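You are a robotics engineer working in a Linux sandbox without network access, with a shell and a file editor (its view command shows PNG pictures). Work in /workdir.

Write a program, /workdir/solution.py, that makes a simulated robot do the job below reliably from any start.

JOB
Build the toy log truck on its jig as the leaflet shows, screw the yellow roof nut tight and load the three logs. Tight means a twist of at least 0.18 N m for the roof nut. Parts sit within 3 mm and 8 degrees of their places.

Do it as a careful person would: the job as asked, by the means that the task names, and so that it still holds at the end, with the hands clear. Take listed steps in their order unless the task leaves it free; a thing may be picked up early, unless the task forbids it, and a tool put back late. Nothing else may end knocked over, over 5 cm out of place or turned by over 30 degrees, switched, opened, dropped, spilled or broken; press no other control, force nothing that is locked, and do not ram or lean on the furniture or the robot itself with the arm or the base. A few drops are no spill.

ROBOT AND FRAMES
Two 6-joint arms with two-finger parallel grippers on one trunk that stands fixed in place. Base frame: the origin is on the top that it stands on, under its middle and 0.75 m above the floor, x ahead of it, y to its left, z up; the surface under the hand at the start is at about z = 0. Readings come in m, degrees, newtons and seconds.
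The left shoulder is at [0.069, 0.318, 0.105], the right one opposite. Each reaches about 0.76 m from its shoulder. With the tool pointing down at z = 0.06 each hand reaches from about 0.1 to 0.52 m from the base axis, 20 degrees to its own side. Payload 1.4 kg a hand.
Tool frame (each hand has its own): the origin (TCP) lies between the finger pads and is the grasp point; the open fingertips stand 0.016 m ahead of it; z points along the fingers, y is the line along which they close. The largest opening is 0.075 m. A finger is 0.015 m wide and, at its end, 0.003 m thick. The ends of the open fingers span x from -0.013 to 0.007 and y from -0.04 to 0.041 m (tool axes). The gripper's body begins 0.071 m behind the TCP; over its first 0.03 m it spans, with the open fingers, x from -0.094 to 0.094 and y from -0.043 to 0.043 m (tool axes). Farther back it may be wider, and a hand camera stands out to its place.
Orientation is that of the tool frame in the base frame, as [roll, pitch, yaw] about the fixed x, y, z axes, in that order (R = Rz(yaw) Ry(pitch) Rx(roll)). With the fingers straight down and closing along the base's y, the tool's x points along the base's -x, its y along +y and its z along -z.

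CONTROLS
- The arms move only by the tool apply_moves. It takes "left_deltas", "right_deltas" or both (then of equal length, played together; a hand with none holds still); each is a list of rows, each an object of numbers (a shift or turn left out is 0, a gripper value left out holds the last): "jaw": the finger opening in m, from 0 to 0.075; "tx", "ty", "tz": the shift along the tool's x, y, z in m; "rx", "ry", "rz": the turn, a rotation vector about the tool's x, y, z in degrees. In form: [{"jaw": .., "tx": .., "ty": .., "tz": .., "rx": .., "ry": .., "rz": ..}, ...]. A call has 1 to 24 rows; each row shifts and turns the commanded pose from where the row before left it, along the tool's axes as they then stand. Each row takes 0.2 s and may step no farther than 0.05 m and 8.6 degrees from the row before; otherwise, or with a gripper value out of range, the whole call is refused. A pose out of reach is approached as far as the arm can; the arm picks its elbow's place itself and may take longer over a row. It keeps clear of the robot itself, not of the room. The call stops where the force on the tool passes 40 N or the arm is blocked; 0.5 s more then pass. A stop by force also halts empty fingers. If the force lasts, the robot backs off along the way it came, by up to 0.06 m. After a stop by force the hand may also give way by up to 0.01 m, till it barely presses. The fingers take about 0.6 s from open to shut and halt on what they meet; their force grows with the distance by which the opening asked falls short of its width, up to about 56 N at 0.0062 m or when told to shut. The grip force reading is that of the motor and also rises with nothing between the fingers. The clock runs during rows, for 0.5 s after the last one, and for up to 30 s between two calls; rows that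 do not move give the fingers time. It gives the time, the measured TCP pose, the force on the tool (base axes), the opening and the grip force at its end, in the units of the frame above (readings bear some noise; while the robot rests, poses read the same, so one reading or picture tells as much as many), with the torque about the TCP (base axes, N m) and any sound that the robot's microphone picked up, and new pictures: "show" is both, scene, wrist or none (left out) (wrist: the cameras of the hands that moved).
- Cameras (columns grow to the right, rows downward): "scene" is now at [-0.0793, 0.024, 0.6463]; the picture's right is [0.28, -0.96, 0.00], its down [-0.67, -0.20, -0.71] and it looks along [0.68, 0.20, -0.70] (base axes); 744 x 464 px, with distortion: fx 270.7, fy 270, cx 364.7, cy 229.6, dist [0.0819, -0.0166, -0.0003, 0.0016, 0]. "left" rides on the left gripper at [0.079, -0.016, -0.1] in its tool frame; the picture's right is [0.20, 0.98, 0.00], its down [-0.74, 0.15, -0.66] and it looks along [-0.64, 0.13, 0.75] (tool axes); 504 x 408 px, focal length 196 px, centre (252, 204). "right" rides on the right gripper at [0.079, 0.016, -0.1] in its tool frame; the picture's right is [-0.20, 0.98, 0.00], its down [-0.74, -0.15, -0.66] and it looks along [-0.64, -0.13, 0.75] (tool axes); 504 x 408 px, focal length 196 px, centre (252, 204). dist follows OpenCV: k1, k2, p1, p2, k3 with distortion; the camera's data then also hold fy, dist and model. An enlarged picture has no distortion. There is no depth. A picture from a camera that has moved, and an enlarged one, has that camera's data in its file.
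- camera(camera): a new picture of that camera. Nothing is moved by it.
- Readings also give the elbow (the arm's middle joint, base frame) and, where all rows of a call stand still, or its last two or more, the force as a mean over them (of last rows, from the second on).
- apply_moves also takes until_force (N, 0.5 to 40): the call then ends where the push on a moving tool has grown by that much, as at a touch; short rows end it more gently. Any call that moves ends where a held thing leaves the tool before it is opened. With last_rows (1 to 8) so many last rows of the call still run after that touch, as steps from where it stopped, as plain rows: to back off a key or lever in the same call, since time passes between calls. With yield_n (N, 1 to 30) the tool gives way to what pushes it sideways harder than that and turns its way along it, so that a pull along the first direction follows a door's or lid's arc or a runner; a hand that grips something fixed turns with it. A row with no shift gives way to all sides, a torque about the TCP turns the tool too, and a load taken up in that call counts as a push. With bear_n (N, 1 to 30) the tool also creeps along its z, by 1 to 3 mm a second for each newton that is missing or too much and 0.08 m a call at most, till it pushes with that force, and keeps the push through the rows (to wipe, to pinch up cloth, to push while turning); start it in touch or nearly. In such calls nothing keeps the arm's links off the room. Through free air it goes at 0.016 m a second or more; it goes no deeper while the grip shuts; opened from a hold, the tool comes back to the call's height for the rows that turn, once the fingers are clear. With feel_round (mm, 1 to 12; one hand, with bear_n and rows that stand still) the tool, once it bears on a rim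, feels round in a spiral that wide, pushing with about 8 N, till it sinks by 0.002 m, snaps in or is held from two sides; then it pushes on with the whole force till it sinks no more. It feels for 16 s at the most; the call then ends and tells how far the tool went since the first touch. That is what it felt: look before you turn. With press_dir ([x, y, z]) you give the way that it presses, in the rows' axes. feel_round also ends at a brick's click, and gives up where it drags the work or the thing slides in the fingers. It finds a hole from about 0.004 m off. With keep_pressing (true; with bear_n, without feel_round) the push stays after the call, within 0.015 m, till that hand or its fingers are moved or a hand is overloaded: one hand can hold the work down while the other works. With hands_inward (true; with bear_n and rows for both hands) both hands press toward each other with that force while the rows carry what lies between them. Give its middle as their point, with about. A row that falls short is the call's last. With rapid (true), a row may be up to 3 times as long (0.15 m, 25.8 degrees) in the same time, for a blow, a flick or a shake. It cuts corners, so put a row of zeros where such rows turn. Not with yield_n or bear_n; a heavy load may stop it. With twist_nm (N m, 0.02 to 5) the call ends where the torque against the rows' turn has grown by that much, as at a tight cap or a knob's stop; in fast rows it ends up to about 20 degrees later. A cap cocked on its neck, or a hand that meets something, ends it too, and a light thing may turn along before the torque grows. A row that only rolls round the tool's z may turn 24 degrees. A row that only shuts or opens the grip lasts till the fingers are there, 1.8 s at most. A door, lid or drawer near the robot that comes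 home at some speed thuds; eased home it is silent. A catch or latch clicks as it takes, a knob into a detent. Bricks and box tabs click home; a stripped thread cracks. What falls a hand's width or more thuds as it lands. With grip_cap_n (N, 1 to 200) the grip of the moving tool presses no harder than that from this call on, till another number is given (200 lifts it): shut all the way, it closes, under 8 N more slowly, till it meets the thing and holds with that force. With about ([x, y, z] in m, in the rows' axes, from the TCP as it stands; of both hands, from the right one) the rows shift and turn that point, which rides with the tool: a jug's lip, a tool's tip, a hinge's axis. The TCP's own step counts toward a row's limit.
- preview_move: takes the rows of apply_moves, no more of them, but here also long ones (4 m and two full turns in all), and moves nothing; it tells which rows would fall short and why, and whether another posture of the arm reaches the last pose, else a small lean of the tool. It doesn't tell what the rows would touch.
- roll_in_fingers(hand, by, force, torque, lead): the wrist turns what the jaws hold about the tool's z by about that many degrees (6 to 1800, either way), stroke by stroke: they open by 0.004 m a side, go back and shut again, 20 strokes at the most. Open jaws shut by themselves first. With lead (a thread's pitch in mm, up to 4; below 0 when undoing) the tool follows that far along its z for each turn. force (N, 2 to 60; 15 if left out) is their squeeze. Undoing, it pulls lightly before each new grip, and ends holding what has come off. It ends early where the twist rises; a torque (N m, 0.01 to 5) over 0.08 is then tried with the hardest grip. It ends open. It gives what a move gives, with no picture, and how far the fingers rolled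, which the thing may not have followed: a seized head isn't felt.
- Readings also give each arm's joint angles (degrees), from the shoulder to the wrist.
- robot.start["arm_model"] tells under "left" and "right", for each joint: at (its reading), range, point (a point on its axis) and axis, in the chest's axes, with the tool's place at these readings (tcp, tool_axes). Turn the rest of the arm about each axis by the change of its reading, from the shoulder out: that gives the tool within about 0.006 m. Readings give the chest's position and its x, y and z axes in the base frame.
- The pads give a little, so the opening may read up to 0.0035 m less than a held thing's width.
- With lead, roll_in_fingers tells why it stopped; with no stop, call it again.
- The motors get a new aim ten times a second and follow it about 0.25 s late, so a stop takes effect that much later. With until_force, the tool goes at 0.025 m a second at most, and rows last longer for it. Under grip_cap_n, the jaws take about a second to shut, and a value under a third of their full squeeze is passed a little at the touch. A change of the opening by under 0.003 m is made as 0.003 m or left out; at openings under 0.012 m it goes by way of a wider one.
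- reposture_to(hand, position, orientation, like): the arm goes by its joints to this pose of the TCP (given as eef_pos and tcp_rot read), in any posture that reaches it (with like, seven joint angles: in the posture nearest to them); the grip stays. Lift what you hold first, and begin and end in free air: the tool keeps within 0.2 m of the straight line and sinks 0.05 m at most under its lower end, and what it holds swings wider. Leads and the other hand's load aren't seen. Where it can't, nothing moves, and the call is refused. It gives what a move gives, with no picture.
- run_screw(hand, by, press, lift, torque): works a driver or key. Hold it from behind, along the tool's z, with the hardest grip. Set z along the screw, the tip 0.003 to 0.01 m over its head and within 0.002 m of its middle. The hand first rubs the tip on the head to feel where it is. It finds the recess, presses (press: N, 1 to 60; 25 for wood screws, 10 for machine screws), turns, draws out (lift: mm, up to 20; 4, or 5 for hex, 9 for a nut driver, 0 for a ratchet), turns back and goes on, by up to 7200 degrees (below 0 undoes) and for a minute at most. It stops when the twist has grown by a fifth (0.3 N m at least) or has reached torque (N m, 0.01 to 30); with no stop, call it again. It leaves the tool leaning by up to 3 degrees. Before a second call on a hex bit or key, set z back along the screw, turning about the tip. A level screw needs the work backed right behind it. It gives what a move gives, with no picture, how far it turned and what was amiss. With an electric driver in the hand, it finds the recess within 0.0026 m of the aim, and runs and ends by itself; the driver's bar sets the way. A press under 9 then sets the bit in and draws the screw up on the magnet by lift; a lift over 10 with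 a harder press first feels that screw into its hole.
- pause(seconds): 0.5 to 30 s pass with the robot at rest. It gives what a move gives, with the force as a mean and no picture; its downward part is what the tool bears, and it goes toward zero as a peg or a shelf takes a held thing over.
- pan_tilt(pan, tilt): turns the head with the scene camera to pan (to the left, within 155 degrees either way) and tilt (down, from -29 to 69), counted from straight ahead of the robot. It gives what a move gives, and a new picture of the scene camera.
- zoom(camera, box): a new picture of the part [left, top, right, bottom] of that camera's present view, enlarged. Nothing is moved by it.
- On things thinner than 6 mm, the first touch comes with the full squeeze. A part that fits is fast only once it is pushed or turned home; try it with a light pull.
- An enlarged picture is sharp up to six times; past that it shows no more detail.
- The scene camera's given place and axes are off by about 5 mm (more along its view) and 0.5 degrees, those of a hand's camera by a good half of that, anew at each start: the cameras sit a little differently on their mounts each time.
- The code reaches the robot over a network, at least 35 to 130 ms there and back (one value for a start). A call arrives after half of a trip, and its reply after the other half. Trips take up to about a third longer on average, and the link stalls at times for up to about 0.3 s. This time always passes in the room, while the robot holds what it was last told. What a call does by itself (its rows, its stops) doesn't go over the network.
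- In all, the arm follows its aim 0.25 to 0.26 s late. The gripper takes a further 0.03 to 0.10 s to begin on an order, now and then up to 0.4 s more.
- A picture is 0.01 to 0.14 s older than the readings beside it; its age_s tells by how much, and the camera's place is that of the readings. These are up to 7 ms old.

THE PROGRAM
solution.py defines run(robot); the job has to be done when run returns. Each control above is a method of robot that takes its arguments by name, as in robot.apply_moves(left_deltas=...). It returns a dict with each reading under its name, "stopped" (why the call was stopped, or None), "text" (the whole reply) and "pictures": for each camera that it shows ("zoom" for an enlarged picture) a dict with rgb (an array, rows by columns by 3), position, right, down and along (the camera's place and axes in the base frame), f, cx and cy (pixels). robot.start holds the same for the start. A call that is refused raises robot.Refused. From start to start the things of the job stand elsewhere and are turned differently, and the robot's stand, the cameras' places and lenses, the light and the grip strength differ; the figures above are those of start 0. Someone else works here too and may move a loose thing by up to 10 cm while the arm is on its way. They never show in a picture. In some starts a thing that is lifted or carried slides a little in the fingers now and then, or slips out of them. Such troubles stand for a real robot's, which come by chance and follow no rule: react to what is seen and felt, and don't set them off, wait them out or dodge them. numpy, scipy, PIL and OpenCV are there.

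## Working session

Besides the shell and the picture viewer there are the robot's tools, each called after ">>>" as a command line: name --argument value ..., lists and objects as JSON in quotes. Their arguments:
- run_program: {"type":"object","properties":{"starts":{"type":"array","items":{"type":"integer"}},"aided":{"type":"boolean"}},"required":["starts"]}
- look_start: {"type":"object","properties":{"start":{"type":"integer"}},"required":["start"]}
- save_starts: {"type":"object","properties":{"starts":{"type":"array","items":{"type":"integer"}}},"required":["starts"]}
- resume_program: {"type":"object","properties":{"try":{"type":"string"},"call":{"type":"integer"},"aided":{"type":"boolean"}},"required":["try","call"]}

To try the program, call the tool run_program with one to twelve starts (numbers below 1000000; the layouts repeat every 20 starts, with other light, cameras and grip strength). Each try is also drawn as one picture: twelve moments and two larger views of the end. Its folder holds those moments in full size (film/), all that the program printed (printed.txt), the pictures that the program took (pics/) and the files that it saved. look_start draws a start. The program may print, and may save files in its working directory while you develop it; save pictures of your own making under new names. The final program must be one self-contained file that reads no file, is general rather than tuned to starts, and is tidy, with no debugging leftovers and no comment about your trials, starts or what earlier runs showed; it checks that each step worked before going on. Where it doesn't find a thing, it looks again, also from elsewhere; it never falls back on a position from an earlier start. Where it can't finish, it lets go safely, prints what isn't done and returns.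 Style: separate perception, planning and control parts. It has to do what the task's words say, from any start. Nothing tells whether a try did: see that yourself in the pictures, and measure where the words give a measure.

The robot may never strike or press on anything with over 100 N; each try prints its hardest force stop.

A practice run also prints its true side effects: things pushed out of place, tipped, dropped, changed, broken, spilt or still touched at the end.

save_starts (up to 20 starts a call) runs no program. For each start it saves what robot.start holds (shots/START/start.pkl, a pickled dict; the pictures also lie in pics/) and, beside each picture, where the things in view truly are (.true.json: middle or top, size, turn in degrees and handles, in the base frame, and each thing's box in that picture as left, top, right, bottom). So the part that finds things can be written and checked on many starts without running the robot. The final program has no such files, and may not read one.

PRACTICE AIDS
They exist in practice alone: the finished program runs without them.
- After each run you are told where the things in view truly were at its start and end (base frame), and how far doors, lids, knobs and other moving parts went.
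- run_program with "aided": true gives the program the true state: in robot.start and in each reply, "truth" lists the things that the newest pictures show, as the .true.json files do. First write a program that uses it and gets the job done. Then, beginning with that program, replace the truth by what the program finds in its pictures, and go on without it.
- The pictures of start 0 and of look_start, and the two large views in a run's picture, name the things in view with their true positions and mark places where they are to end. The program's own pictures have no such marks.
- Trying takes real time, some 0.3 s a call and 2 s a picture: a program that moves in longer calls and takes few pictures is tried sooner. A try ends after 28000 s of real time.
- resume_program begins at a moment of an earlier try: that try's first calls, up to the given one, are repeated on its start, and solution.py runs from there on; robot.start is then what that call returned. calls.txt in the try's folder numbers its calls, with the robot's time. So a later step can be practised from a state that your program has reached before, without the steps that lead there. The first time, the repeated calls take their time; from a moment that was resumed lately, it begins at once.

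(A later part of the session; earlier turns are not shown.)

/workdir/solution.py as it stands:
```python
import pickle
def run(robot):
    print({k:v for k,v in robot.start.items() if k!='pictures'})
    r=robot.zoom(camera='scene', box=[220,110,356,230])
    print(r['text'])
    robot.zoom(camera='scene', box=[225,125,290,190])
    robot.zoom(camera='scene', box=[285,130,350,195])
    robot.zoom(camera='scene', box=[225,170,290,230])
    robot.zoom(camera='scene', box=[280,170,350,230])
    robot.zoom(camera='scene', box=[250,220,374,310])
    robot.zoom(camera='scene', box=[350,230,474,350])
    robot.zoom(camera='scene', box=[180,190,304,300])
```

View /workdir/runs/002_start0/film.png

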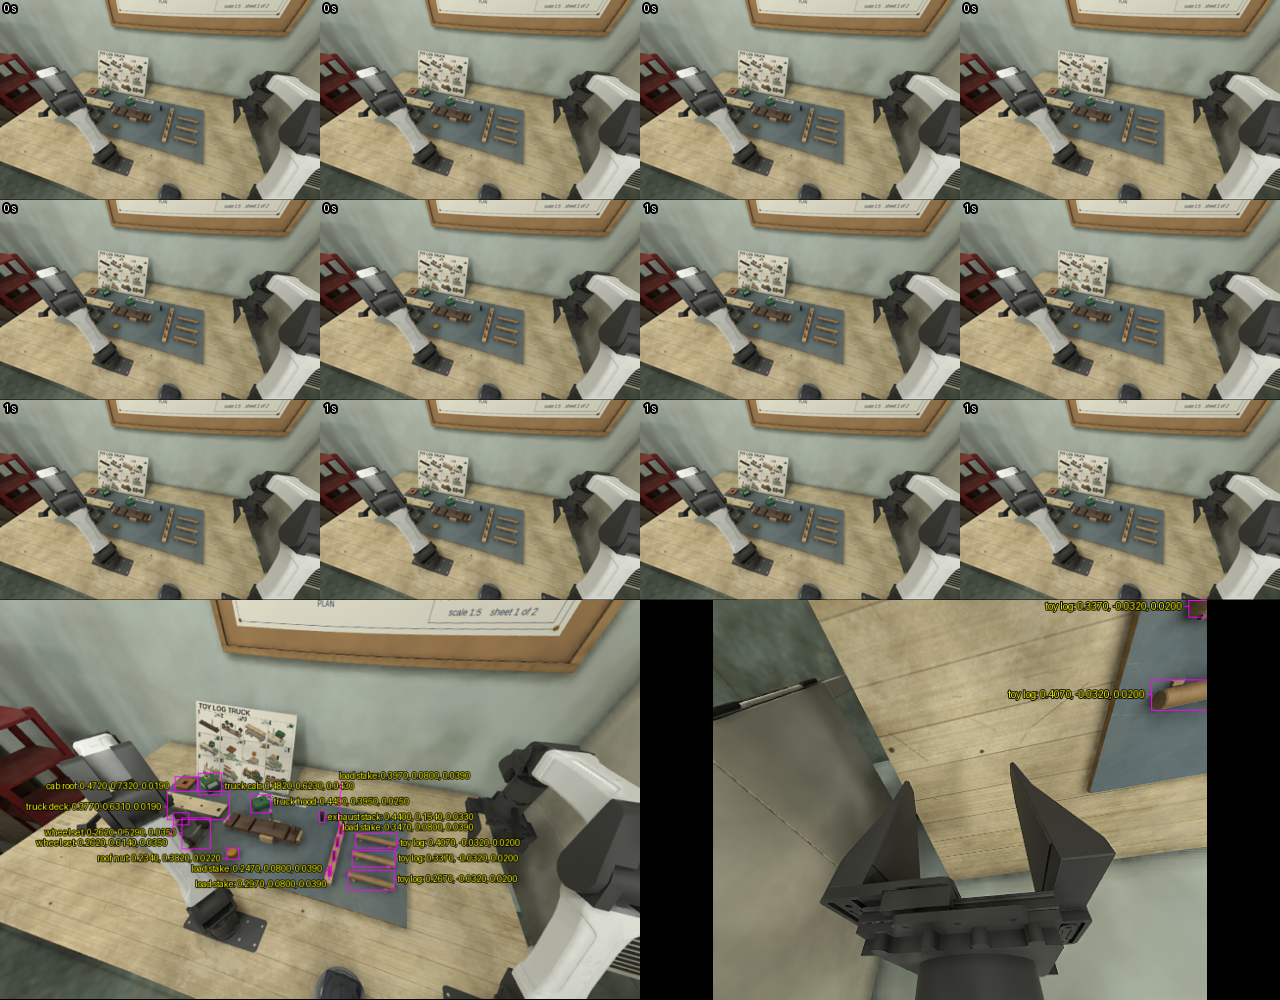

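View /workdir/runs/002_start0/pics/001_zoom.png

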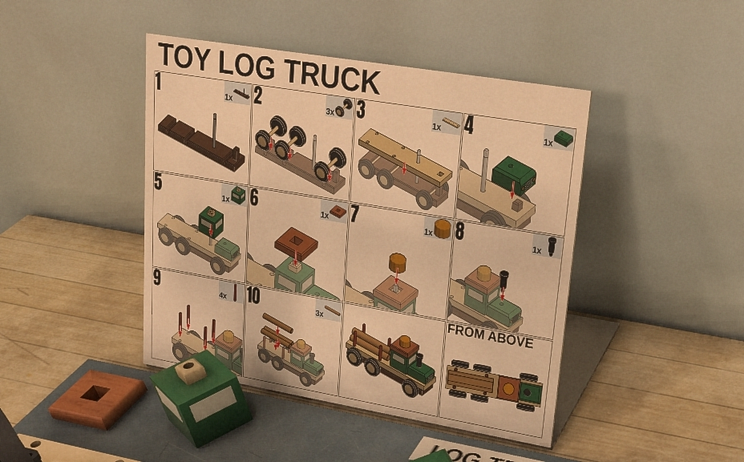

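View /workdir/runs/002_start0/pics/006_zoom.png

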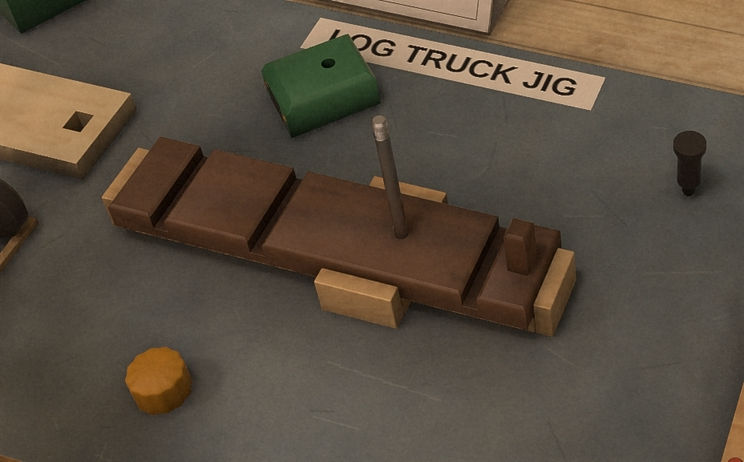

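View /workdir/runs/002_start0/pics/007_zoom.png

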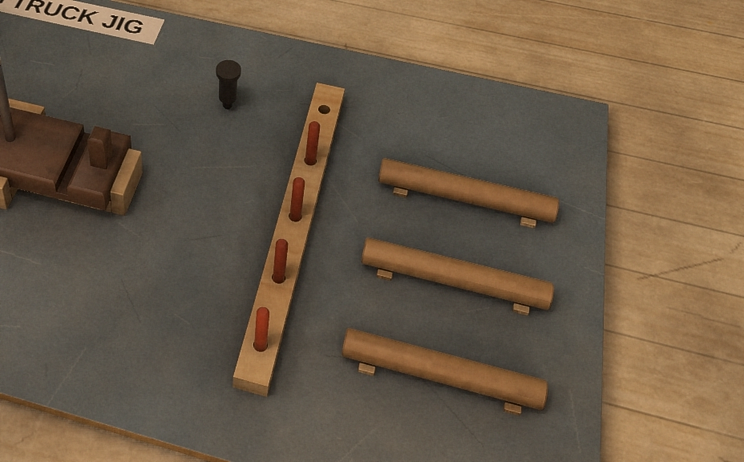

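View /workdir/runs/002_start0/pics/002_zoom.png

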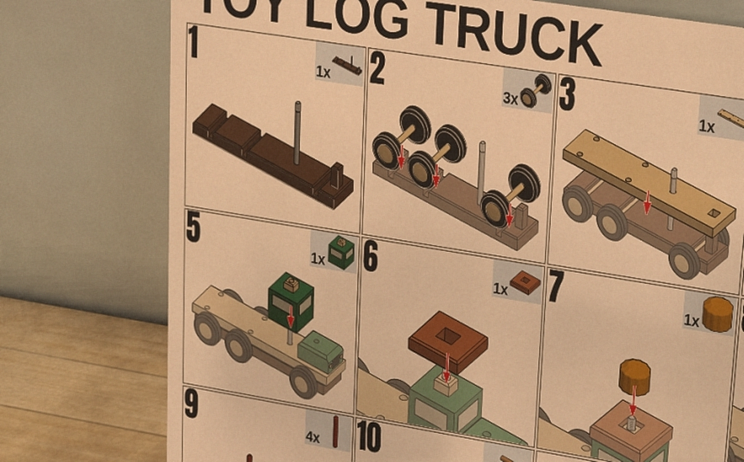

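```bash
cd /workdir; mkdir -p tmp; cat > tmp/mont.py <<'E'
import cv2, numpy as np, sys
def mont(files, cols, out, scale=1.0, crop=None):
    ims=[]
    for f in files:
        im=cv2.imread(f) if isinstance(f,str) else f
        if crop: im=im[crop[1]:crop[3],crop[0]:crop[2]]
        im=cv2.resize(im,None,fx=scale,fy=scale,interpolation=cv2.INTER_AREA if scale<1 else cv2.INTER_CUBIC)
        if isinstance(f,str): cv2.putText(im,'/'.join(f.split('/')[-3:])[-40:],(3,12),0,0.4,(0,255,255),1)
        ims.append(im)
    h=max(i.shape[0] for i in ims); w=max(i.shape[1] for i in ims)
    rows=(len(ims)+cols-1)//cols
    M=np.zeros((rows*h,cols*w,3),np.uint8)
    for k,i in enumerate(ims):
        M[k//cols*h:k//cols*h+i.shape[0],k%cols*w:k%cols*w+i.shape[1]]=i
    cv2.imwrite(out,M)
if __name__=='__main__':
    mont(sys.argv[4:],int(sys.argv[1]),sys.argv[3],float(sys.argv[2]))
E
python3 tmp/mont.py 4 0.62 tmp/m.png $(for i in $(seq 0 19); do echo shots/$i/pics/000_scene.png; done)
python3 - <<'E'
import pickle,json
for i in range(20):
    s=pickle.load(open(f'/workdir/shots/{i}/start.pkl','rb'))
    t={}
    for c in ['scene','left','right']:
        for x in json.load(open(f'/workdir/shots/{i}/pics/000_{c}.true.json'))['things']:
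            t[(x['name'],tuple(x['centre']))]=x
    print(i,s['left_eef_pos'],s['right_eef_pos'],s['head pan, tilt'],s['pictures']['scene']['position'],s['arm_model']['left']['point'][0],s['chest position'])
    print('   ','; '.join(f"{x['name'].split()[-1]} {x['centre'][0]:.3f},{x['centre'][1]:.3f},{x['yaw']:.0f}" for x in t.values()))
    sz={x['name']:(x['size'],x['foot_top_z']) for x in t.values()}
    if i<4: print(sz)
E
```

```text
0 [0.1881, 0.6293, 0.1091] [0.3967, -0.2964, 0.1184] [16.5, 44.5] [-0.0793  0.024   0.6463] [0.06, 0.3, -0.0409] [0.0, 0.0, 0.1054]
    set 0.262,0.529,-90; set 0.262,0.614,-90; set 0.262,0.699,-90; deck 0.377,0.631,-90; cab 0.482,0.623,61; hood 0.449,0.395,136; roof 0.472,0.732,-90; stack 0.440,0.154,-134; stake 0.247,0.080,-90; stake 0.297,0.080,-90; stake 0.347,0.080,-90; stake 0.397,0.080,-90; log 0.267,-0.032,-148; log 0.337,-0.032,-148; log 0.407,-0.032,-147; nut 0.234,0.382,-67
{'wheel set': ([0.048, 0.048, 0.092], [0.01, 0.06]), 'truck deck': ([0.258, 0.06, 0.016], [0.011, 0.027]), 'truck cab': ([0.054, 0.054, 0.064], [0.011, 0.075]), 'truck hood': ([0.058, 0.046, 0.028], [0.011, 0.039]), 'cab roof': ([0.058, 0.058, 0.015], [0.011, 0.026]), 'exhaust stack': ([0.019, 0.019, 0.044], [0.011, 0.055]), 'load stake': ([0.008, 0.008, 0.056], [0.011, 0.067]), 'toy log': ([0.018, 0.018, 0.124], [0.011, 0.029]), 'roof nut': ([0.03, 0.03, 0.022], [0.011, 0.033])}
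1 [0.3974, 0.2968, 0.1102] [0.3977, -0.2971, 0.1184] [19.7, 49.9] [-0.0853  0.0268  0.6385] [0.06, 0.3, -0.0409] [0.0, -0.0, 0.105]
    set 0.262,0.529,-90; set 0.262,0.614,-90; set 0.262,0.699,-90; deck 0.370,0.661,87; cab 0.441,0.370,-1; hood 0.486,0.440,-5; roof 0.492,0.645,-11; stack 0.462,0.129,177; stake 0.247,0.080,-90; stake 0.297,0.080,-90; stake 0.347,0.080,-90; stake 0.397,0.080,-90; log 0.267,-0.032,-151; log 0.337,-0.032,-150; log 0.407,-0.032,-148; nut 0.271,0.184,-90
{'wheel set': ([0.048, 0.048, 0.092], [0.01, 0.06]), 'truck deck': ([0.258, 0.06, 0.016], [0.011, 0.027]), 'truck cab': ([0.054, 0.054, 0.064], [0.011, 0.075]), 'truck hood': ([0.058, 0.046, 0.028], [0.011, 0.039]), 'cab roof': ([0.058, 0.058, 0.015], [0.011, 0.026]), 'exhaust stack': ([0.019, 0.019, 0.044], [0.011, 0.055]), 'load stake': ([0.008, 0.008, 0.056], [0.011, 0.067]), 'toy log': ([0.018, 0.018, 0.124], [0.011, 0.029]), 'roof nut': ([0.03, 0.03, 0.022], [0.011, 0.033])}
2 [0.3971, 0.2966, 0.11] [0.3972, -0.2966, 0.1186] [30.3, 58.3] [-0.0992  0.0355  0.6276] [0.06, 0.3, -0.0409] [0.0001, 0.0001, 0.105]
    set 0.262,0.529,-90; set 0.262,0.614,-90; set 0.262,0.699,-90; deck 0.377,0.631,-90; cab 0.472,0.540,-90; hood 0.426,0.449,170; roof 0.472,0.655,75; stack 0.437,0.137,-175; stake 0.247,0.080,-90; stake 0.297,0.080,-90; stake 0.347,0.080,-90; stake 0.397,0.080,-90; log 0.267,-0.032,-153; log 0.337,-0.032,-153; log 0.407,-0.032,-151; nut 0.164,0.110,-157
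{'wheel set': ([0.048, 0.048, 0.092], [0.01, 0.06]), 'truck deck': ([0.258, 0.06, 0.016], [0.011, 0.027]), 'truck cab': ([0.054, 0.054, 0.064], [0.011, 0.075]), 'truck hood': ([0.058, 0.046, 0.028], [0.011, 0.039]), 'cab roof': ([0.058, 0.058, 0.015], [0.011, 0.026]), 'exhaust stack': ([0.019, 0.019, 0.044], [0.011, 0.055]), 'load stake': ([0.008, 0.008, 0.056], [0.011, 0.067]), 'toy log': ([0.018, 0.018, 0.124], [0.011, 0.029]), 'roof nut': ([0.03, 0.03, 0.022], [-0.003, 0.036])}
3 [0.3971, 0.2973, 0.1061] [0.3985, -0.2967, 0.1165] [35.1, 49.7] [-0.0949  0.0457  0.6388] [0.06, 0.3, -0.0409] [0.0, -0.0002, 0.1049]
    set 0.262,0.529,-90; set 0.262,0.614,-90; set 0.262,0.699,-90; deck 0.377,0.631,-90; cab 0.422,0.456,-102; hood 0.476,0.378,12; roof 0.472,0.732,-90; stack 0.458,0.208,-110; stake 0.247,0.080,-90; stake 0.297,0.080,-90; stake 0.347,0.080,-90; stake 0.397,0.080,-90; log 0.267,-0.032,-150; log 0.337,-0.032,-149; log 0.407,-0.032,-147; nut 0.163,0.070,-40
{'wheel set': ([0.048, 0.048, 0.092], [0.01, 0.06]), 'truck deck': ([0.258, 0.06, 0.016], [0.011, 0.027]), 'truck cab': ([0.054, 0.054, 0.064], [0.011, 0.075]), 'truck hood': ([0.058, 0.046, 0.028], [0.011, 0.039]), 'cab roof': ([0.058, 0.058, 0.015], [0.011, 0.026]), 'exhaust stack': ([0.019, 0.019, 0.044], [0.011, 0.055]), 'load stake': ([0.008, 0.008, 0.056], [0.011, 0.067]), 'toy log': ([0.018, 0.018, 0.124], [0.011, 0.029]), 'roof nut': ([0.03, 0.03, 0.022], [-0.003, 0.035])}
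4 [0.3962, 0.2965, 0.1111] [0.3958, -0.2965, 0.1196] [26.1, 51.2] [-0.0898  0.0344  0.6368] [0.06, 0.3, -0.0409] [-0.0001, 0.0002, 0.1051]
    set 0.262,0.529,-90; set 0.262,0.614,-90; set 0.262,0.699,-90; deck 0.377,0.631,-90; cab 0.423,0.441,-114; hood 0.472,0.631,-90; roof 0.486,0.716,95; stack 0.453,-0.052,109; stake 0.247,0.080,-90; stake 0.297,0.080,-90; stake 0.347,0.080,-90; stake 0.397,0.080,-90; log 0.267,-0.032,-152; log 0.337,-0.032,-151; log 0.407,-0.032,-150; nut 0.236,0.300,167
5 [0.1869, 0.6293, 0.1098] [0.3969, -0.2968, 0.1189] [18.7, 54.7] [-0.0896  0.0239  0.632 ] [0.06, 0.3, -0.0409] [-0.0, -0.0001, 0.105]
    set 0.262,0.529,-90; set 0.262,0.614,-90; set 0.262,0.699,-90; deck 0.377,0.631,-90; cab 0.493,0.369,12; hood 0.491,0.614,81; roof 0.472,0.732,-90; stack 0.514,0.281,117; stake 0.247,0.080,-90; stake 0.297,0.080,-90; stake 0.347,0.080,-90; stake 0.397,0.080,-90; log 0.267,-0.032,-157; log 0.337,-0.032,-157; log 0.407,-0.032,-156; nut 0.279,0.451,78
6 [0.397, 0.2965, 0.1102] [0.3969, -0.2966, 0.1188] [35.3, 55.3] [-0.0999  0.0427  0.6312] [0.06, 0.3, -0.0409] [-0.0, -0.0001, 0.1051]
    set 0.262,0.529,-90; set 0.262,0.614,-90; set 0.262,0.699,-90; deck 0.377,0.631,-90; cab 0.460,0.345,-111; hood 0.472,0.631,-90; roof 0.472,0.732,-90; stack 0.448,-0.049,25; stake 0.247,0.080,-90; stake 0.297,0.080,-90; stake 0.347,0.080,-90; stake 0.397,0.080,-90; log 0.267,-0.032,-160; log 0.337,-0.032,-160; log 0.407,-0.032,-159; nut 0.190,-0.028,110
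7 [0.3969, 0.2968, 0.1166] [0.3967, -0.2964, 0.1244] [21.1, 48.9] [-0.0851  0.029   0.6399] [0.06, 0.3, -0.0409] [0.0001, 0.0, 0.1051]
    set 0.262,0.529,-90; set 0.262,0.614,-90; set 0.262,0.699,-90; deck 0.377,0.631,-90; cab 0.449,0.315,-159; hood 0.456,0.652,-22; roof 0.492,0.750,10; stack 0.444,-0.023,-21; stake 0.247,0.080,-90; stake 0.297,0.080,-90; stake 0.347,0.080,-90; stake 0.397,0.080,-90; log 0.267,-0.032,-153; log 0.337,-0.032,-153; log 0.407,-0.032,-151; nut 0.156,0.166,-99
8 [0.3985, 0.2969, 0.1086] [0.3978, -0.2961, 0.1176] [31.0, 54.8] [-0.0962  0.0383  0.632 ] [0.06, 0.3, -0.0409] [0.0, -0.0002, 0.1051]
    set 0.262,0.529,-90; set 0.262,0.614,-90; set 0.262,0.699,-90; deck 0.381,0.714,97; cab 0.427,0.503,157; hood 0.472,0.631,-90; roof 0.472,0.732,-90; stack 0.485,0.053,94; stake 0.247,0.080,-90; stake 0.297,0.080,-90; stake 0.347,0.080,-90; stake 0.397,0.080,-90; log 0.267,-0.032,-146; log 0.337,-0.032,-146; log 0.407,-0.032,-144; chassis 0.342,0.332,-90
9 [0.3975, 0.296, 0.1012] [0.3955, -0.2968, 0.1214] [36.5, 55.5] [-0.1009  0.0438  0.631 ] [0.06, 0.3, -0.0409] [0.0, 0.0001, 0.1052]
    set 0.262,0.529,-90; set 0.262,0.614,-90; set 0.262,0.699,-90; deck 0.377,0.631,-90; cab 0.451,0.337,78; hood 0.472,0.631,-90; roof 0.475,0.748,-172; stack 0.468,0.273,-108; stake 0.247,0.080,-90; stake 0.297,0.080,-90; stake 0.347,0.080,-90; stake 0.397,0.080,-90; log 0.267,-0.032,-158; log 0.337,-0.032,-158; log 0.407,-0.032,-157; nut 0.222,0.026,23
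10 [0.3966, 0.2966, 0.1004] [0.3957, -0.2966, 0.1196] [20.8, 58.2] [-0.094   0.025   0.6276] [0.06, 0.3, -0.0409] [0.0001, -0.0, 0.105]
    set 0.262,0.529,-90; set 0.262,0.614,-90; set 0.262,0.699,-90; deck 0.377,0.631,-90; cab 0.492,0.503,-108; hood 0.472,0.631,-90; roof 0.472,0.732,-90; stack 0.501,0.308,-134; stake 0.247,0.080,-90; stake 0.297,0.080,-90; stake 0.347,0.080,-90; stake 0.397,0.080,-90; log 0.267,-0.032,-157; log 0.337,-0.032,-157; log 0.407,-0.032,-156; nut 0.240,0.317,-40
11 [0.398, 0.2961, 0.1093] [0.3975, -0.2965, 0.1182] [25.3, 56.6] [-0.0946  0.0309  0.6296] [0.06, 0.3, -0.0409] [0.0, -0.0001, 0.105]
    set 0.262,0.529,-90; set 0.262,0.614,-90; set 0.262,0.699,-90; deck 0.377,0.631,-90; cab 0.489,0.546,-32; hood 0.484,0.447,-178; roof 0.480,0.656,-35; stack 0.494,0.025,-28; stake 0.247,0.080,-90; stake 0.297,0.080,-90; stake 0.347,0.080,-90; stake 0.397,0.080,-90; log 0.267,-0.032,-157; log 0.337,-0.032,-157; log 0.407,-0.032,-156; nut 0.324,-0.129,-113
12 [0.397, 0.2965, 0.1034] [0.3979, -0.2968, 0.1164] [35.8, 56.8] [-0.1015  0.0422  0.6294] [0.06, 0.3, -0.0409] [0.0002, -0.0002, 0.105]
    set 0.262,0.529,-90; set 0.262,0.614,-90; set 0.262,0.699,-90; deck 0.377,0.631,-90; cab 0.425,0.346,-44; hood 0.450,0.432,171; roof 0.462,0.623,169; stack 0.549,0.243,90; stake 0.247,0.080,-90; stake 0.297,0.080,-90; stake 0.347,0.080,-90; stake 0.397,0.080,-90; log 0.267,-0.032,-148; log 0.337,-0.032,-147; log 0.407,-0.032,-144; nut 0.244,0.360,-108
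13 [0.3966, 0.2968, 0.1103] [0.3968, -0.2969, 0.1189] [24.8, 54.3] [-0.092   0.0314  0.6327] [0.06, 0.3, -0.0409] [0.0001, 0.0001, 0.105]
    set 0.262,0.529,-90; set 0.262,0.614,-90; set 0.262,0.699,-90; deck 0.377,0.631,-90; cab 0.474,0.433,-56; hood 0.464,0.557,-151; roof 0.472,0.732,-90; stack 0.523,0.069,126; stake 0.247,0.080,-90; stake 0.297,0.080,-90; stake 0.347,0.080,-90; stake 0.397,0.080,-90; log 0.267,-0.032,-155; log 0.337,-0.032,-155; log 0.407,-0.032,-153; nut 0.160,0.217,82
14 [0.1861, 0.6289, 0.11] [0.3978, -0.2961, 0.1181] [23.9, 43.7] [-0.0824  0.0344  0.6474] [0.06, 0.3, -0.0409] [0.0001, -0.0001, 0.1048]
    set 0.262,0.529,-90; set 0.262,0.614,-90; set 0.262,0.699,-90; deck 0.377,0.631,-90; cab 0.483,0.522,158; hood 0.472,0.631,-90; roof 0.483,0.713,-52; stack 0.356,0.143,-69; stake 0.247,0.080,-90; stake 0.297,0.080,-90; stake 0.347,0.080,-90; stake 0.397,0.080,-90; log 0.267,-0.032,-155; log 0.337,-0.032,-155; log 0.407,-0.032,-154; nut 0.254,0.227,-69
15 [0.1877, 0.6286, 0.1093] [0.3973, -0.2971, 0.1188] [17.6, 54.2] [-0.0885  0.0226  0.6327] [0.06, 0.3, -0.0409] [0.0001, -0.0, 0.1052]
    set 0.262,0.529,-90; set 0.262,0.614,-90; set 0.262,0.699,-90; deck 0.377,0.631,-90; cab 0.423,0.446,121; hood 0.473,0.604,-11; roof 0.472,0.732,-90; stack 0.535,0.167,-67; stake 0.247,0.080,-90; stake 0.297,0.080,-90; stake 0.347,0.080,-90; stake 0.397,0.080,-90; log 0.267,-0.032,-140; log 0.337,-0.032,-139; log 0.407,-0.032,-137; nut 0.179,0.439,164
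16 [0.3984, 0.2965, 0.1101] [0.3972, -0.2964, 0.1244] [35.5, 55.1] [-0.0997  0.043   0.6316] [0.06, 0.3, -0.0409] [0.0, -0.0002, 0.1049]
    set 0.262,0.529,-90; set 0.262,0.614,-90; set 0.262,0.699,-90; deck 0.377,0.631,-90; cab 0.457,0.464,79; hood 0.468,0.569,-128; roof 0.455,0.728,176; stack 0.436,0.223,-162; stake 0.247,0.080,-90; stake 0.297,0.080,-90; stake 0.347,0.080,-90; stake 0.397,0.080,-90; log 0.267,-0.032,-150; log 0.337,-0.032,-150; log 0.407,-0.032,-148; nut 0.164,-0.042,-78
17 [0.3961, 0.2966, 0.1102] [0.3978, -0.2969, 0.1185] [26.5, 51.3] [-0.0902  0.0348  0.6366] [0.06, 0.3, -0.0409] [-0.0001, 0.0001, 0.1049]
    set 0.262,0.529,-90; set 0.262,0.614,-90; set 0.262,0.699,-90; deck 0.386,0.684,92; cab 0.485,0.324,-2; hood 0.450,0.424,87; roof 0.489,0.651,26; stack 0.532,0.240,-173; stake 0.247,0.080,-90; stake 0.297,0.080,-90; stake 0.347,0.080,-90; stake 0.397,0.080,-90; log 0.267,-0.032,-158; log 0.337,-0.032,-158; log 0.407,-0.032,-157; nut 0.312,0.158,98
18 [0.3968, 0.297, 0.1095] [0.3969, -0.297, 0.1183] [24.6, 53.6] [-0.0912  0.0315  0.6336] [0.06, 0.3, -0.0409] [-0.0, -0.0, 0.1049]
    set 0.262,0.529,-90; set 0.262,0.614,-90; set 0.262,0.699,-90; deck 0.377,0.631,-90; cab 0.424,0.428,112; hood 0.472,0.631,-90; roof 0.454,0.749,-4; stack 0.520,0.090,-25; stake 0.247,0.080,-90; stake 0.297,0.080,-90; stake 0.347,0.080,-90; stake 0.397,0.080,-90; log 0.267,-0.032,-151; log 0.337,-0.032,-151; log 0.407,-0.032,-149; nut 0.243,0.385,-31
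19 [0.3967, 0.2966, 0.103] [0.3984, -0.2967, 0.1157] [31.5, 50.1] [-0.0925  0.0414  0.6382] [0.06, 0.3, -0.0409] [0.0002, 0.0001, 0.1049]
    set 0.262,0.529,-90; set 0.262,0.614,-90; set 0.262,0.699,-90; deck 0.377,0.631,-90; cab 0.488,0.611,-23; hood 0.481,0.338,-172; roof 0.471,0.709,-20; stack 0.442,0.046,-90; stake 0.247,0.080,-90; stake 0.297,0.080,-90; stake 0.347,0.080,-90; stake 0.397,0.080,-90; log 0.267,-0.032,-153; log 0.337,-0.032,-153; log 0.407,-0.032,-152; nut 0.258,0.173,149
```

View /workdir/tmp/m.png

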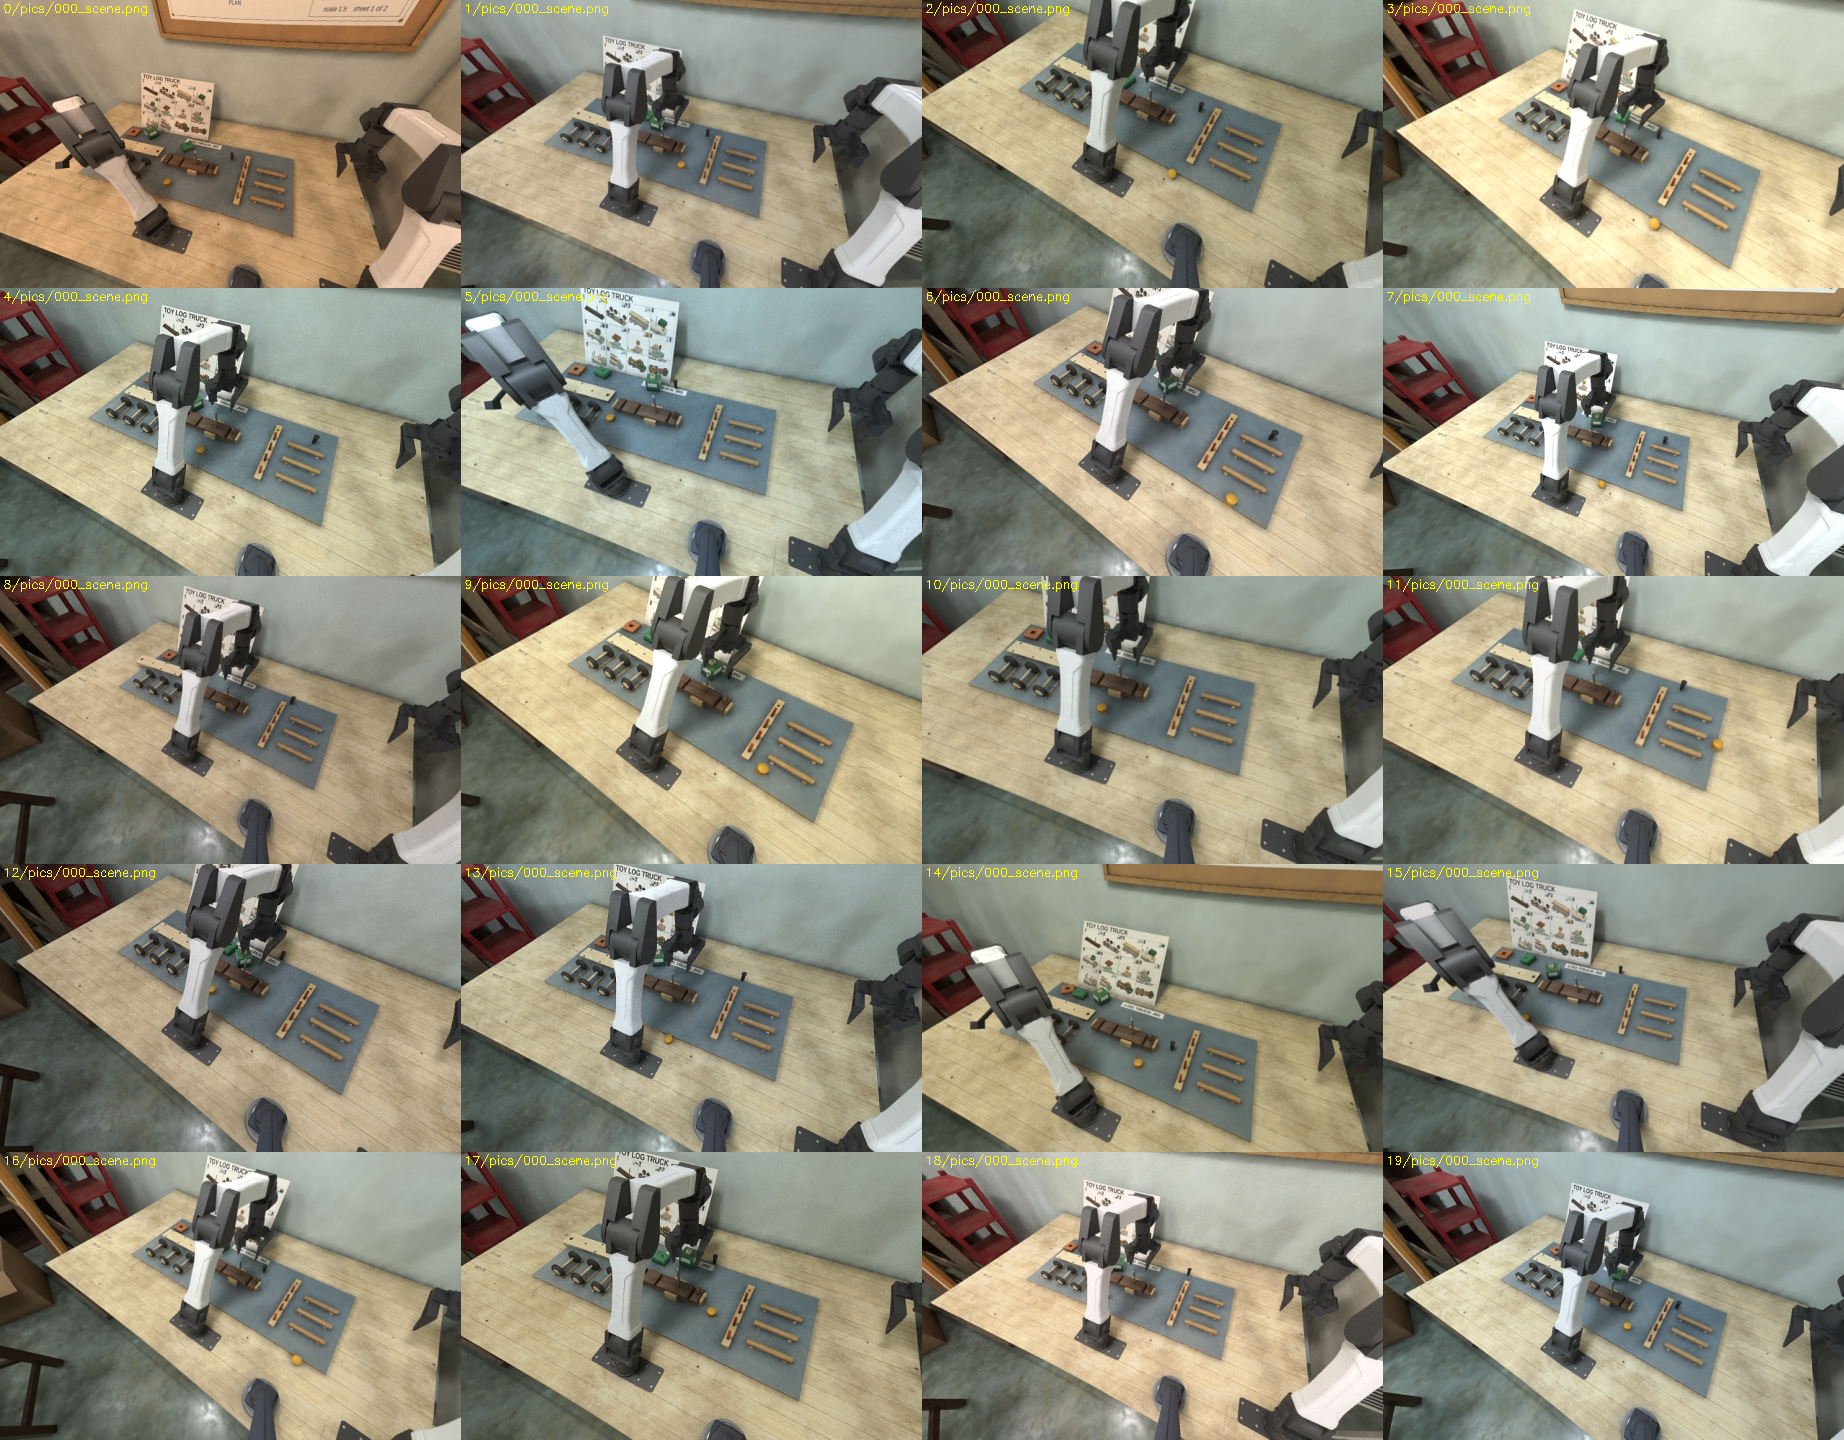

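```bash
cd /workdir; cat > tmp/base.py <<'E'
import numpy as np, pickle, time, cv2
from scipy.spatial.transform import Rotation as Rot
np.set_printoptions(precision=4, suppress=True, linewidth=200)
def rpy(v): return Rot.from_euler('xyz', v, degrees=True).as_matrix()
def down(psi, pitch=0, roll=0):
    return Rot.from_euler('z',psi,degrees=True).as_matrix()@Rot.from_euler('y',pitch,degrees=True).as_matrix()@Rot.from_euler('x',roll,degrees=True).as_matrix()@np.diag([-1.,1,-1])
class Arm:
    def __init__(s, robot, side='left'):
        s.r=robot; s.side=side; s.last=robot.start
        s.cp,s.cR=s.pose(); s.log=[]
    def pose(s):
        return np.array(s.last[s.side+'_eef_pos']), rpy(s.last[s.side+'_tcp_rot'])
    def rows(s,p,R,step=0.03,astep=7,jaw=None,nmin=1):
        rv=Rot.from_matrix(s.cR.T@R).as_rotvec(degrees=True)
        n=max(nmin,int(np.ceil(max(np.linalg.norm(p-s.cp)/step,np.linalg.norm(rv)/astep))))
        out=[];Rc=s.cR
        for i in range(n):
            d=Rc.T@(p-s.cp)/n
            row=dict(tx=d[0],ty=d[1],tz=d[2],rx=rv[0]/n,ry=rv[1]/n,rz=rv[2]/n)
            row={k:float(v) for k,v in row.items()}
            if jaw is not None: row['jaw']=jaw
            out.append(row); Rc=Rc@Rot.from_rotvec(rv/n,degrees=True).as_matrix()
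        s.cp=np.array(p,float); s.cR=R
        return out
    def go(s,p,R=None,pr=True,step=0.03,jaw=None,**kw):
        R=s.cR if R is None else R
        rows=s.rows(np.array(p,float),R,step=step,jaw=jaw)
        for i in range(0,len(rows),24):
            s.last=s.r.apply_moves(**{s.side+'_deltas':rows[i:i+24]},**kw)
        if pr: s.rep()
        return s.last
    def rep(s,tag=''):
        p,R=s.pose()
        print(tag,'t',s.last['time'],'cmd',s.cp,'err mm',np.round((p-s.cp)*1e3,1),'deg',np.round(Rot.from_matrix(R@s.cR.T).as_rotvec(degrees=True),1),'q',s.last[s.side+'_joint angles'],'F',s.last[s.side+'_force'],s.last['stopped'] or '')
E
cat tmp/base.py > solution.py; cat >> solution.py <<'E'
def run(robot):
    a=Arm(robot); out=[]
    def snap(tag,boxes=((0,0,504,408),)):
        for b in boxes:
            t=time.time()
            r=robot.zoom(camera='left',box=list(b))
            z=r['pictures']['zoom']
            print(tag,b,z['rgb'].shape,z['f'],z['cx'],z['cy'],round(time.time()-t,2))
            out.append((tag,z,{k:v for k,v in a.last.items() if k not in('pictures',)}))
    a.go([0.19,0.63,0.2])
    print(a.last['text'])
    a.go([0.30,0.33,0.2],down(0))
    r=robot.camera(camera='left'); print(r['text'], r.keys(), {k:v for k,v in r['pictures']['left'].items() if k!='rgb'})
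    snap('a',[(126,0,378,204),(0,0,504,204),(200,50,300,100),(200,50,250,150),(200,50,220,70)])
    for d in ([0.001,0,0],)*6+([-0.001,0,0],)*8+([0,0.001,0],)*6+([0,-0.001,0],)*8+([0,0,0.001],)*6+([0,0,-0.001],)*8:
        a.go(a.cp+d)
    for i in range(3):
        a.last=robot.pause(seconds=1); a.rep('pause')
    a.go([0.36,0.33,0.2],down(0,35))
    robot.camera(camera='left')
    robot.camera(camera='scene')
    print(robot.preview_move(left_deltas=[{'tx':-0.5}])['text'])
E
```

```text
(no output)
```

>>> run_program --starts '[0]'

```text
start 0: the program ran to its end; ended at 44 s after 57 calls; force stops 0; side effects: none; picture: runs/003_start0/film.png
truly, at the start (base frame, m): wheel set middle [0.262, 0.529, 0.035], turned -90.0 degrees; wheel set middle [0.262, 0.614, 0.035], turned -90.0 degrees; wheel set middle [0.262, 0.699, 0.035], turned -90.0 degrees; truck deck middle [0.377, 0.631, 0.019], turned -90.0 degrees; truck cab middle [0.482, 0.623, 0.043], turned 61.0 degrees; truck hood middle [0.449, 0.395, 0.025], turned 136.0 degrees; cab roof middle [0.472, 0.732, 0.019], turned -90.0 degrees; exhaust stack middle [0.44, 0.154, 0.033], turned -134.0 degrees; load stake middle [0.247, 0.08, 0.039], turned -90.0 degrees; load stake middle [0.297, 0.08, 0.039], turned -90.0 degrees; load stake middle [0.347, 0.08, 0.039], turned -90.0 degrees; load stake middle [0.397, 0.08, 0.039], turned -90.0 degrees; toy log middle [0.267, -0.032, 0.02], turned -148.0 degrees; toy log middle [0.337, -0.032, 0.02], turned -148.0 degrees; toy log middle [0.407, -0.032, 0.02], turned -147.0 degrees; roof nut middle [0.234, 0.382, 0.022], turned -67.0 degrees
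truly, at the end (base frame, m): wheel set middle [0.262, 0.529, 0.035], turned -90.0 degrees; wheel set middle [0.262, 0.614, 0.035], turned -90.0 degrees; wheel set middle [0.262, 0.699, 0.035], turned -90.0 degrees; truck deck middle [0.377, 0.631, 0.019], turned -90.0 degrees; truck cab middle [0.482, 0.623, 0.043], turned 61.0 degrees; truck hood middle [0.449, 0.395, 0.025], turned 136.0 degrees; cab roof middle [0.472, 0.732, 0.019], turned -90.0 degrees; exhaust stack middle [0.44, 0.154, 0.033], turned -134.0 degrees; load stake middle [0.247, 0.08, 0.039], turned -90.0 degrees; load stake middle [0.297, 0.08, 0.039], turned -90.0 degrees; load stake middle [0.347, 0.08, 0.039], turned -90.0 degrees; load stake middle [0.397, 0.08, 0.039], turned -90.0 degrees; toy log middle [0.267, -0.032, 0.02], turned -148.0 degrees; toy log middle [0.337, -0.032, 0.02], turned -148.0 degrees; toy log middle [0.407, -0.032, 0.02], turned -147.0 degrees; roof nut middle [0.234, 0.382, 0.022], turned -67.0 degrees
 2.7, 0.0, 93.0, 84.1, 90.0, -5.7] F [3.8, 1.5, 1.4] 
 t 29.7 cmd [0.298 0.328 0.203] err mm [ -0.7  -0.6 -39. ] deg [-0.  -0.1 -0.1] q [-5.5, 2.7, 0.0, 92.9, 84.3, 90.0, -5.7] F [-0.4, 0.2, -1.1] 
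 t 30.5 cmd [0.298 0.328 0.204] err mm [ -0.5  -1.3 -38.3] deg [-0.  -0.2 -0.1] q [-5.4, 2.7, 0.0, 92.5, 84.6, 90.0, -5.5] F [-5.7, 0.4, -4.8] 
 t 31.3 cmd [0.298 0.328 0.205] err mm [ -1.   -1.5 -38.6] deg [-0.  -0.1 -0.1] q [-5.4, 2.7, 0.0, 92.3, 84.9, 90.0, -5.5] F [-1.5, 0.6, -1.9] 
 t 32.1 cmd [0.298 0.328 0.206] err mm [ -0.8  -1.1 -38.6] deg [-0.  -0.1 -0.1] q [-5.4, 2.7, 0.0, 92.1, 85.0, 90.0, -5.5] F [-0.1, 1.4, -1.2] 
 t 32.9 cmd [0.298 0.328 0.205] err mm [ -0.5  -1.1 -37.7] deg [-0.  -0.2 -0.1] q [-5.4, 2.7, 0.0, 92.2, 84.9, 90.0, -5.5] F [0.3, 0.9, -0.1] 
 t 33.7 cmd [0.298 0.328 0.204] err mm [ -0.4  -1.1 -36.9] deg [-0.  -0.2 -0.1] q [-5.4, 2.7, 0.0, 92.2, 84.8, 90.0, -5.5] F [1.3, 0.5, 0.7] 
 t 34.5 cmd [0.298 0.328 0.203] err mm [ -0.6  -0.8 -36.3] deg [-0.  -0.2 -0. ] q [-5.5, 2.7, 0.0, 92.3, 84.8, 90.0, -5.5] F [0.9, 0.5, 0.9] 
 t 35.3 cmd [0.298 0.328 0.202] err mm [ -1.   -1.2 -37.1] deg [-0.  -0.1 -0.1] q [-5.4, 2.7, 0.0, 92.7, 84.5, 90.0, -5.5] F [3.5, 0.6, 1.7] 
 t 36.1 cmd [0.298 0.328 0.201] err mm [ -0.7  -0.4 -37. ] deg [ 0.  -0.1  0.1] q [-5.6, 2.7, 0.0, 92.9, 84.3, 90.0, -5.6] F [5.7, -1.1, 3.2] 
 t 36.9 cmd [0.298 0.328 0.2  ] err mm [ -0.8  -0.6 -37.6] deg [0. 0. 0.] q [-5.5, 2.7, 0.0, 93.3, 83.9, 90.0, -5.5] F [0.8, -0.8, -0.3] 
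 t 37.7 cmd [0.298 0.328 0.199] err mm [ -0.7  -1.  -37.2] deg [ 0.  -0.  -0.1] q [-5.4, 2.7, 0.0, 93.5, 83.8, 90.0, -5.5] F [0.8, 0.7, 1.2] 
 t 38.5 cmd [0.298 0.328 0.198] err mm [ -0.5  -0.8 -37. ] deg [ 0.  -0.1  0. ] q [-5.5, 2.7, 0.0, 93.6, 83.6, 90.0, -5.5] F [2.5, 0.2, 1.6] 
pause t 40.1 cmd [0.298 0.328 0.198] err mm [ -0.6  -0.6 -37. ] deg [0. 0. 0.] q [-5.5, 2.7, 0.0, 93.6, 83.6, 90.0, -5.5] F [1.5, 0.3, 2.3] 
pause t 41.7 cmd [0.298 0.328 0.198] err mm [ -0.6  -0.6 -37.1] deg [0. 0. 0.] q [-5.5, 2.7, 0.0, 93.6, 83.6, 90.0, -5.5] F [1.1, 0.1, 0.8] 
pause t 43.3 cmd [0.298 0.328 0.198] err mm [ -0.7  -0.6 -37.1] deg [0. 0. 0.] q [-5.5, 2.7, 0.0, 93.6, 83.6, 90.0, -5.5] F [1.4, -0.1, 1.4] 
 t 44.1 cmd [0.36 0.33 0.2 ] err mm [-54.   -1.8 -41.8] deg [  0.3 -30.   -0.2] q [-5.1, 9.0, 0.0, 88.5, 87.5, 90.7, -5.2] F [-4.3, 1.5, -4.2] 
left hand would fall short: row 1 (row 1: joint 4 at its end (1 is at the shoulder); short by 0.48 m and 0.0 degrees; no clear posture reaches the last pose from here)
```

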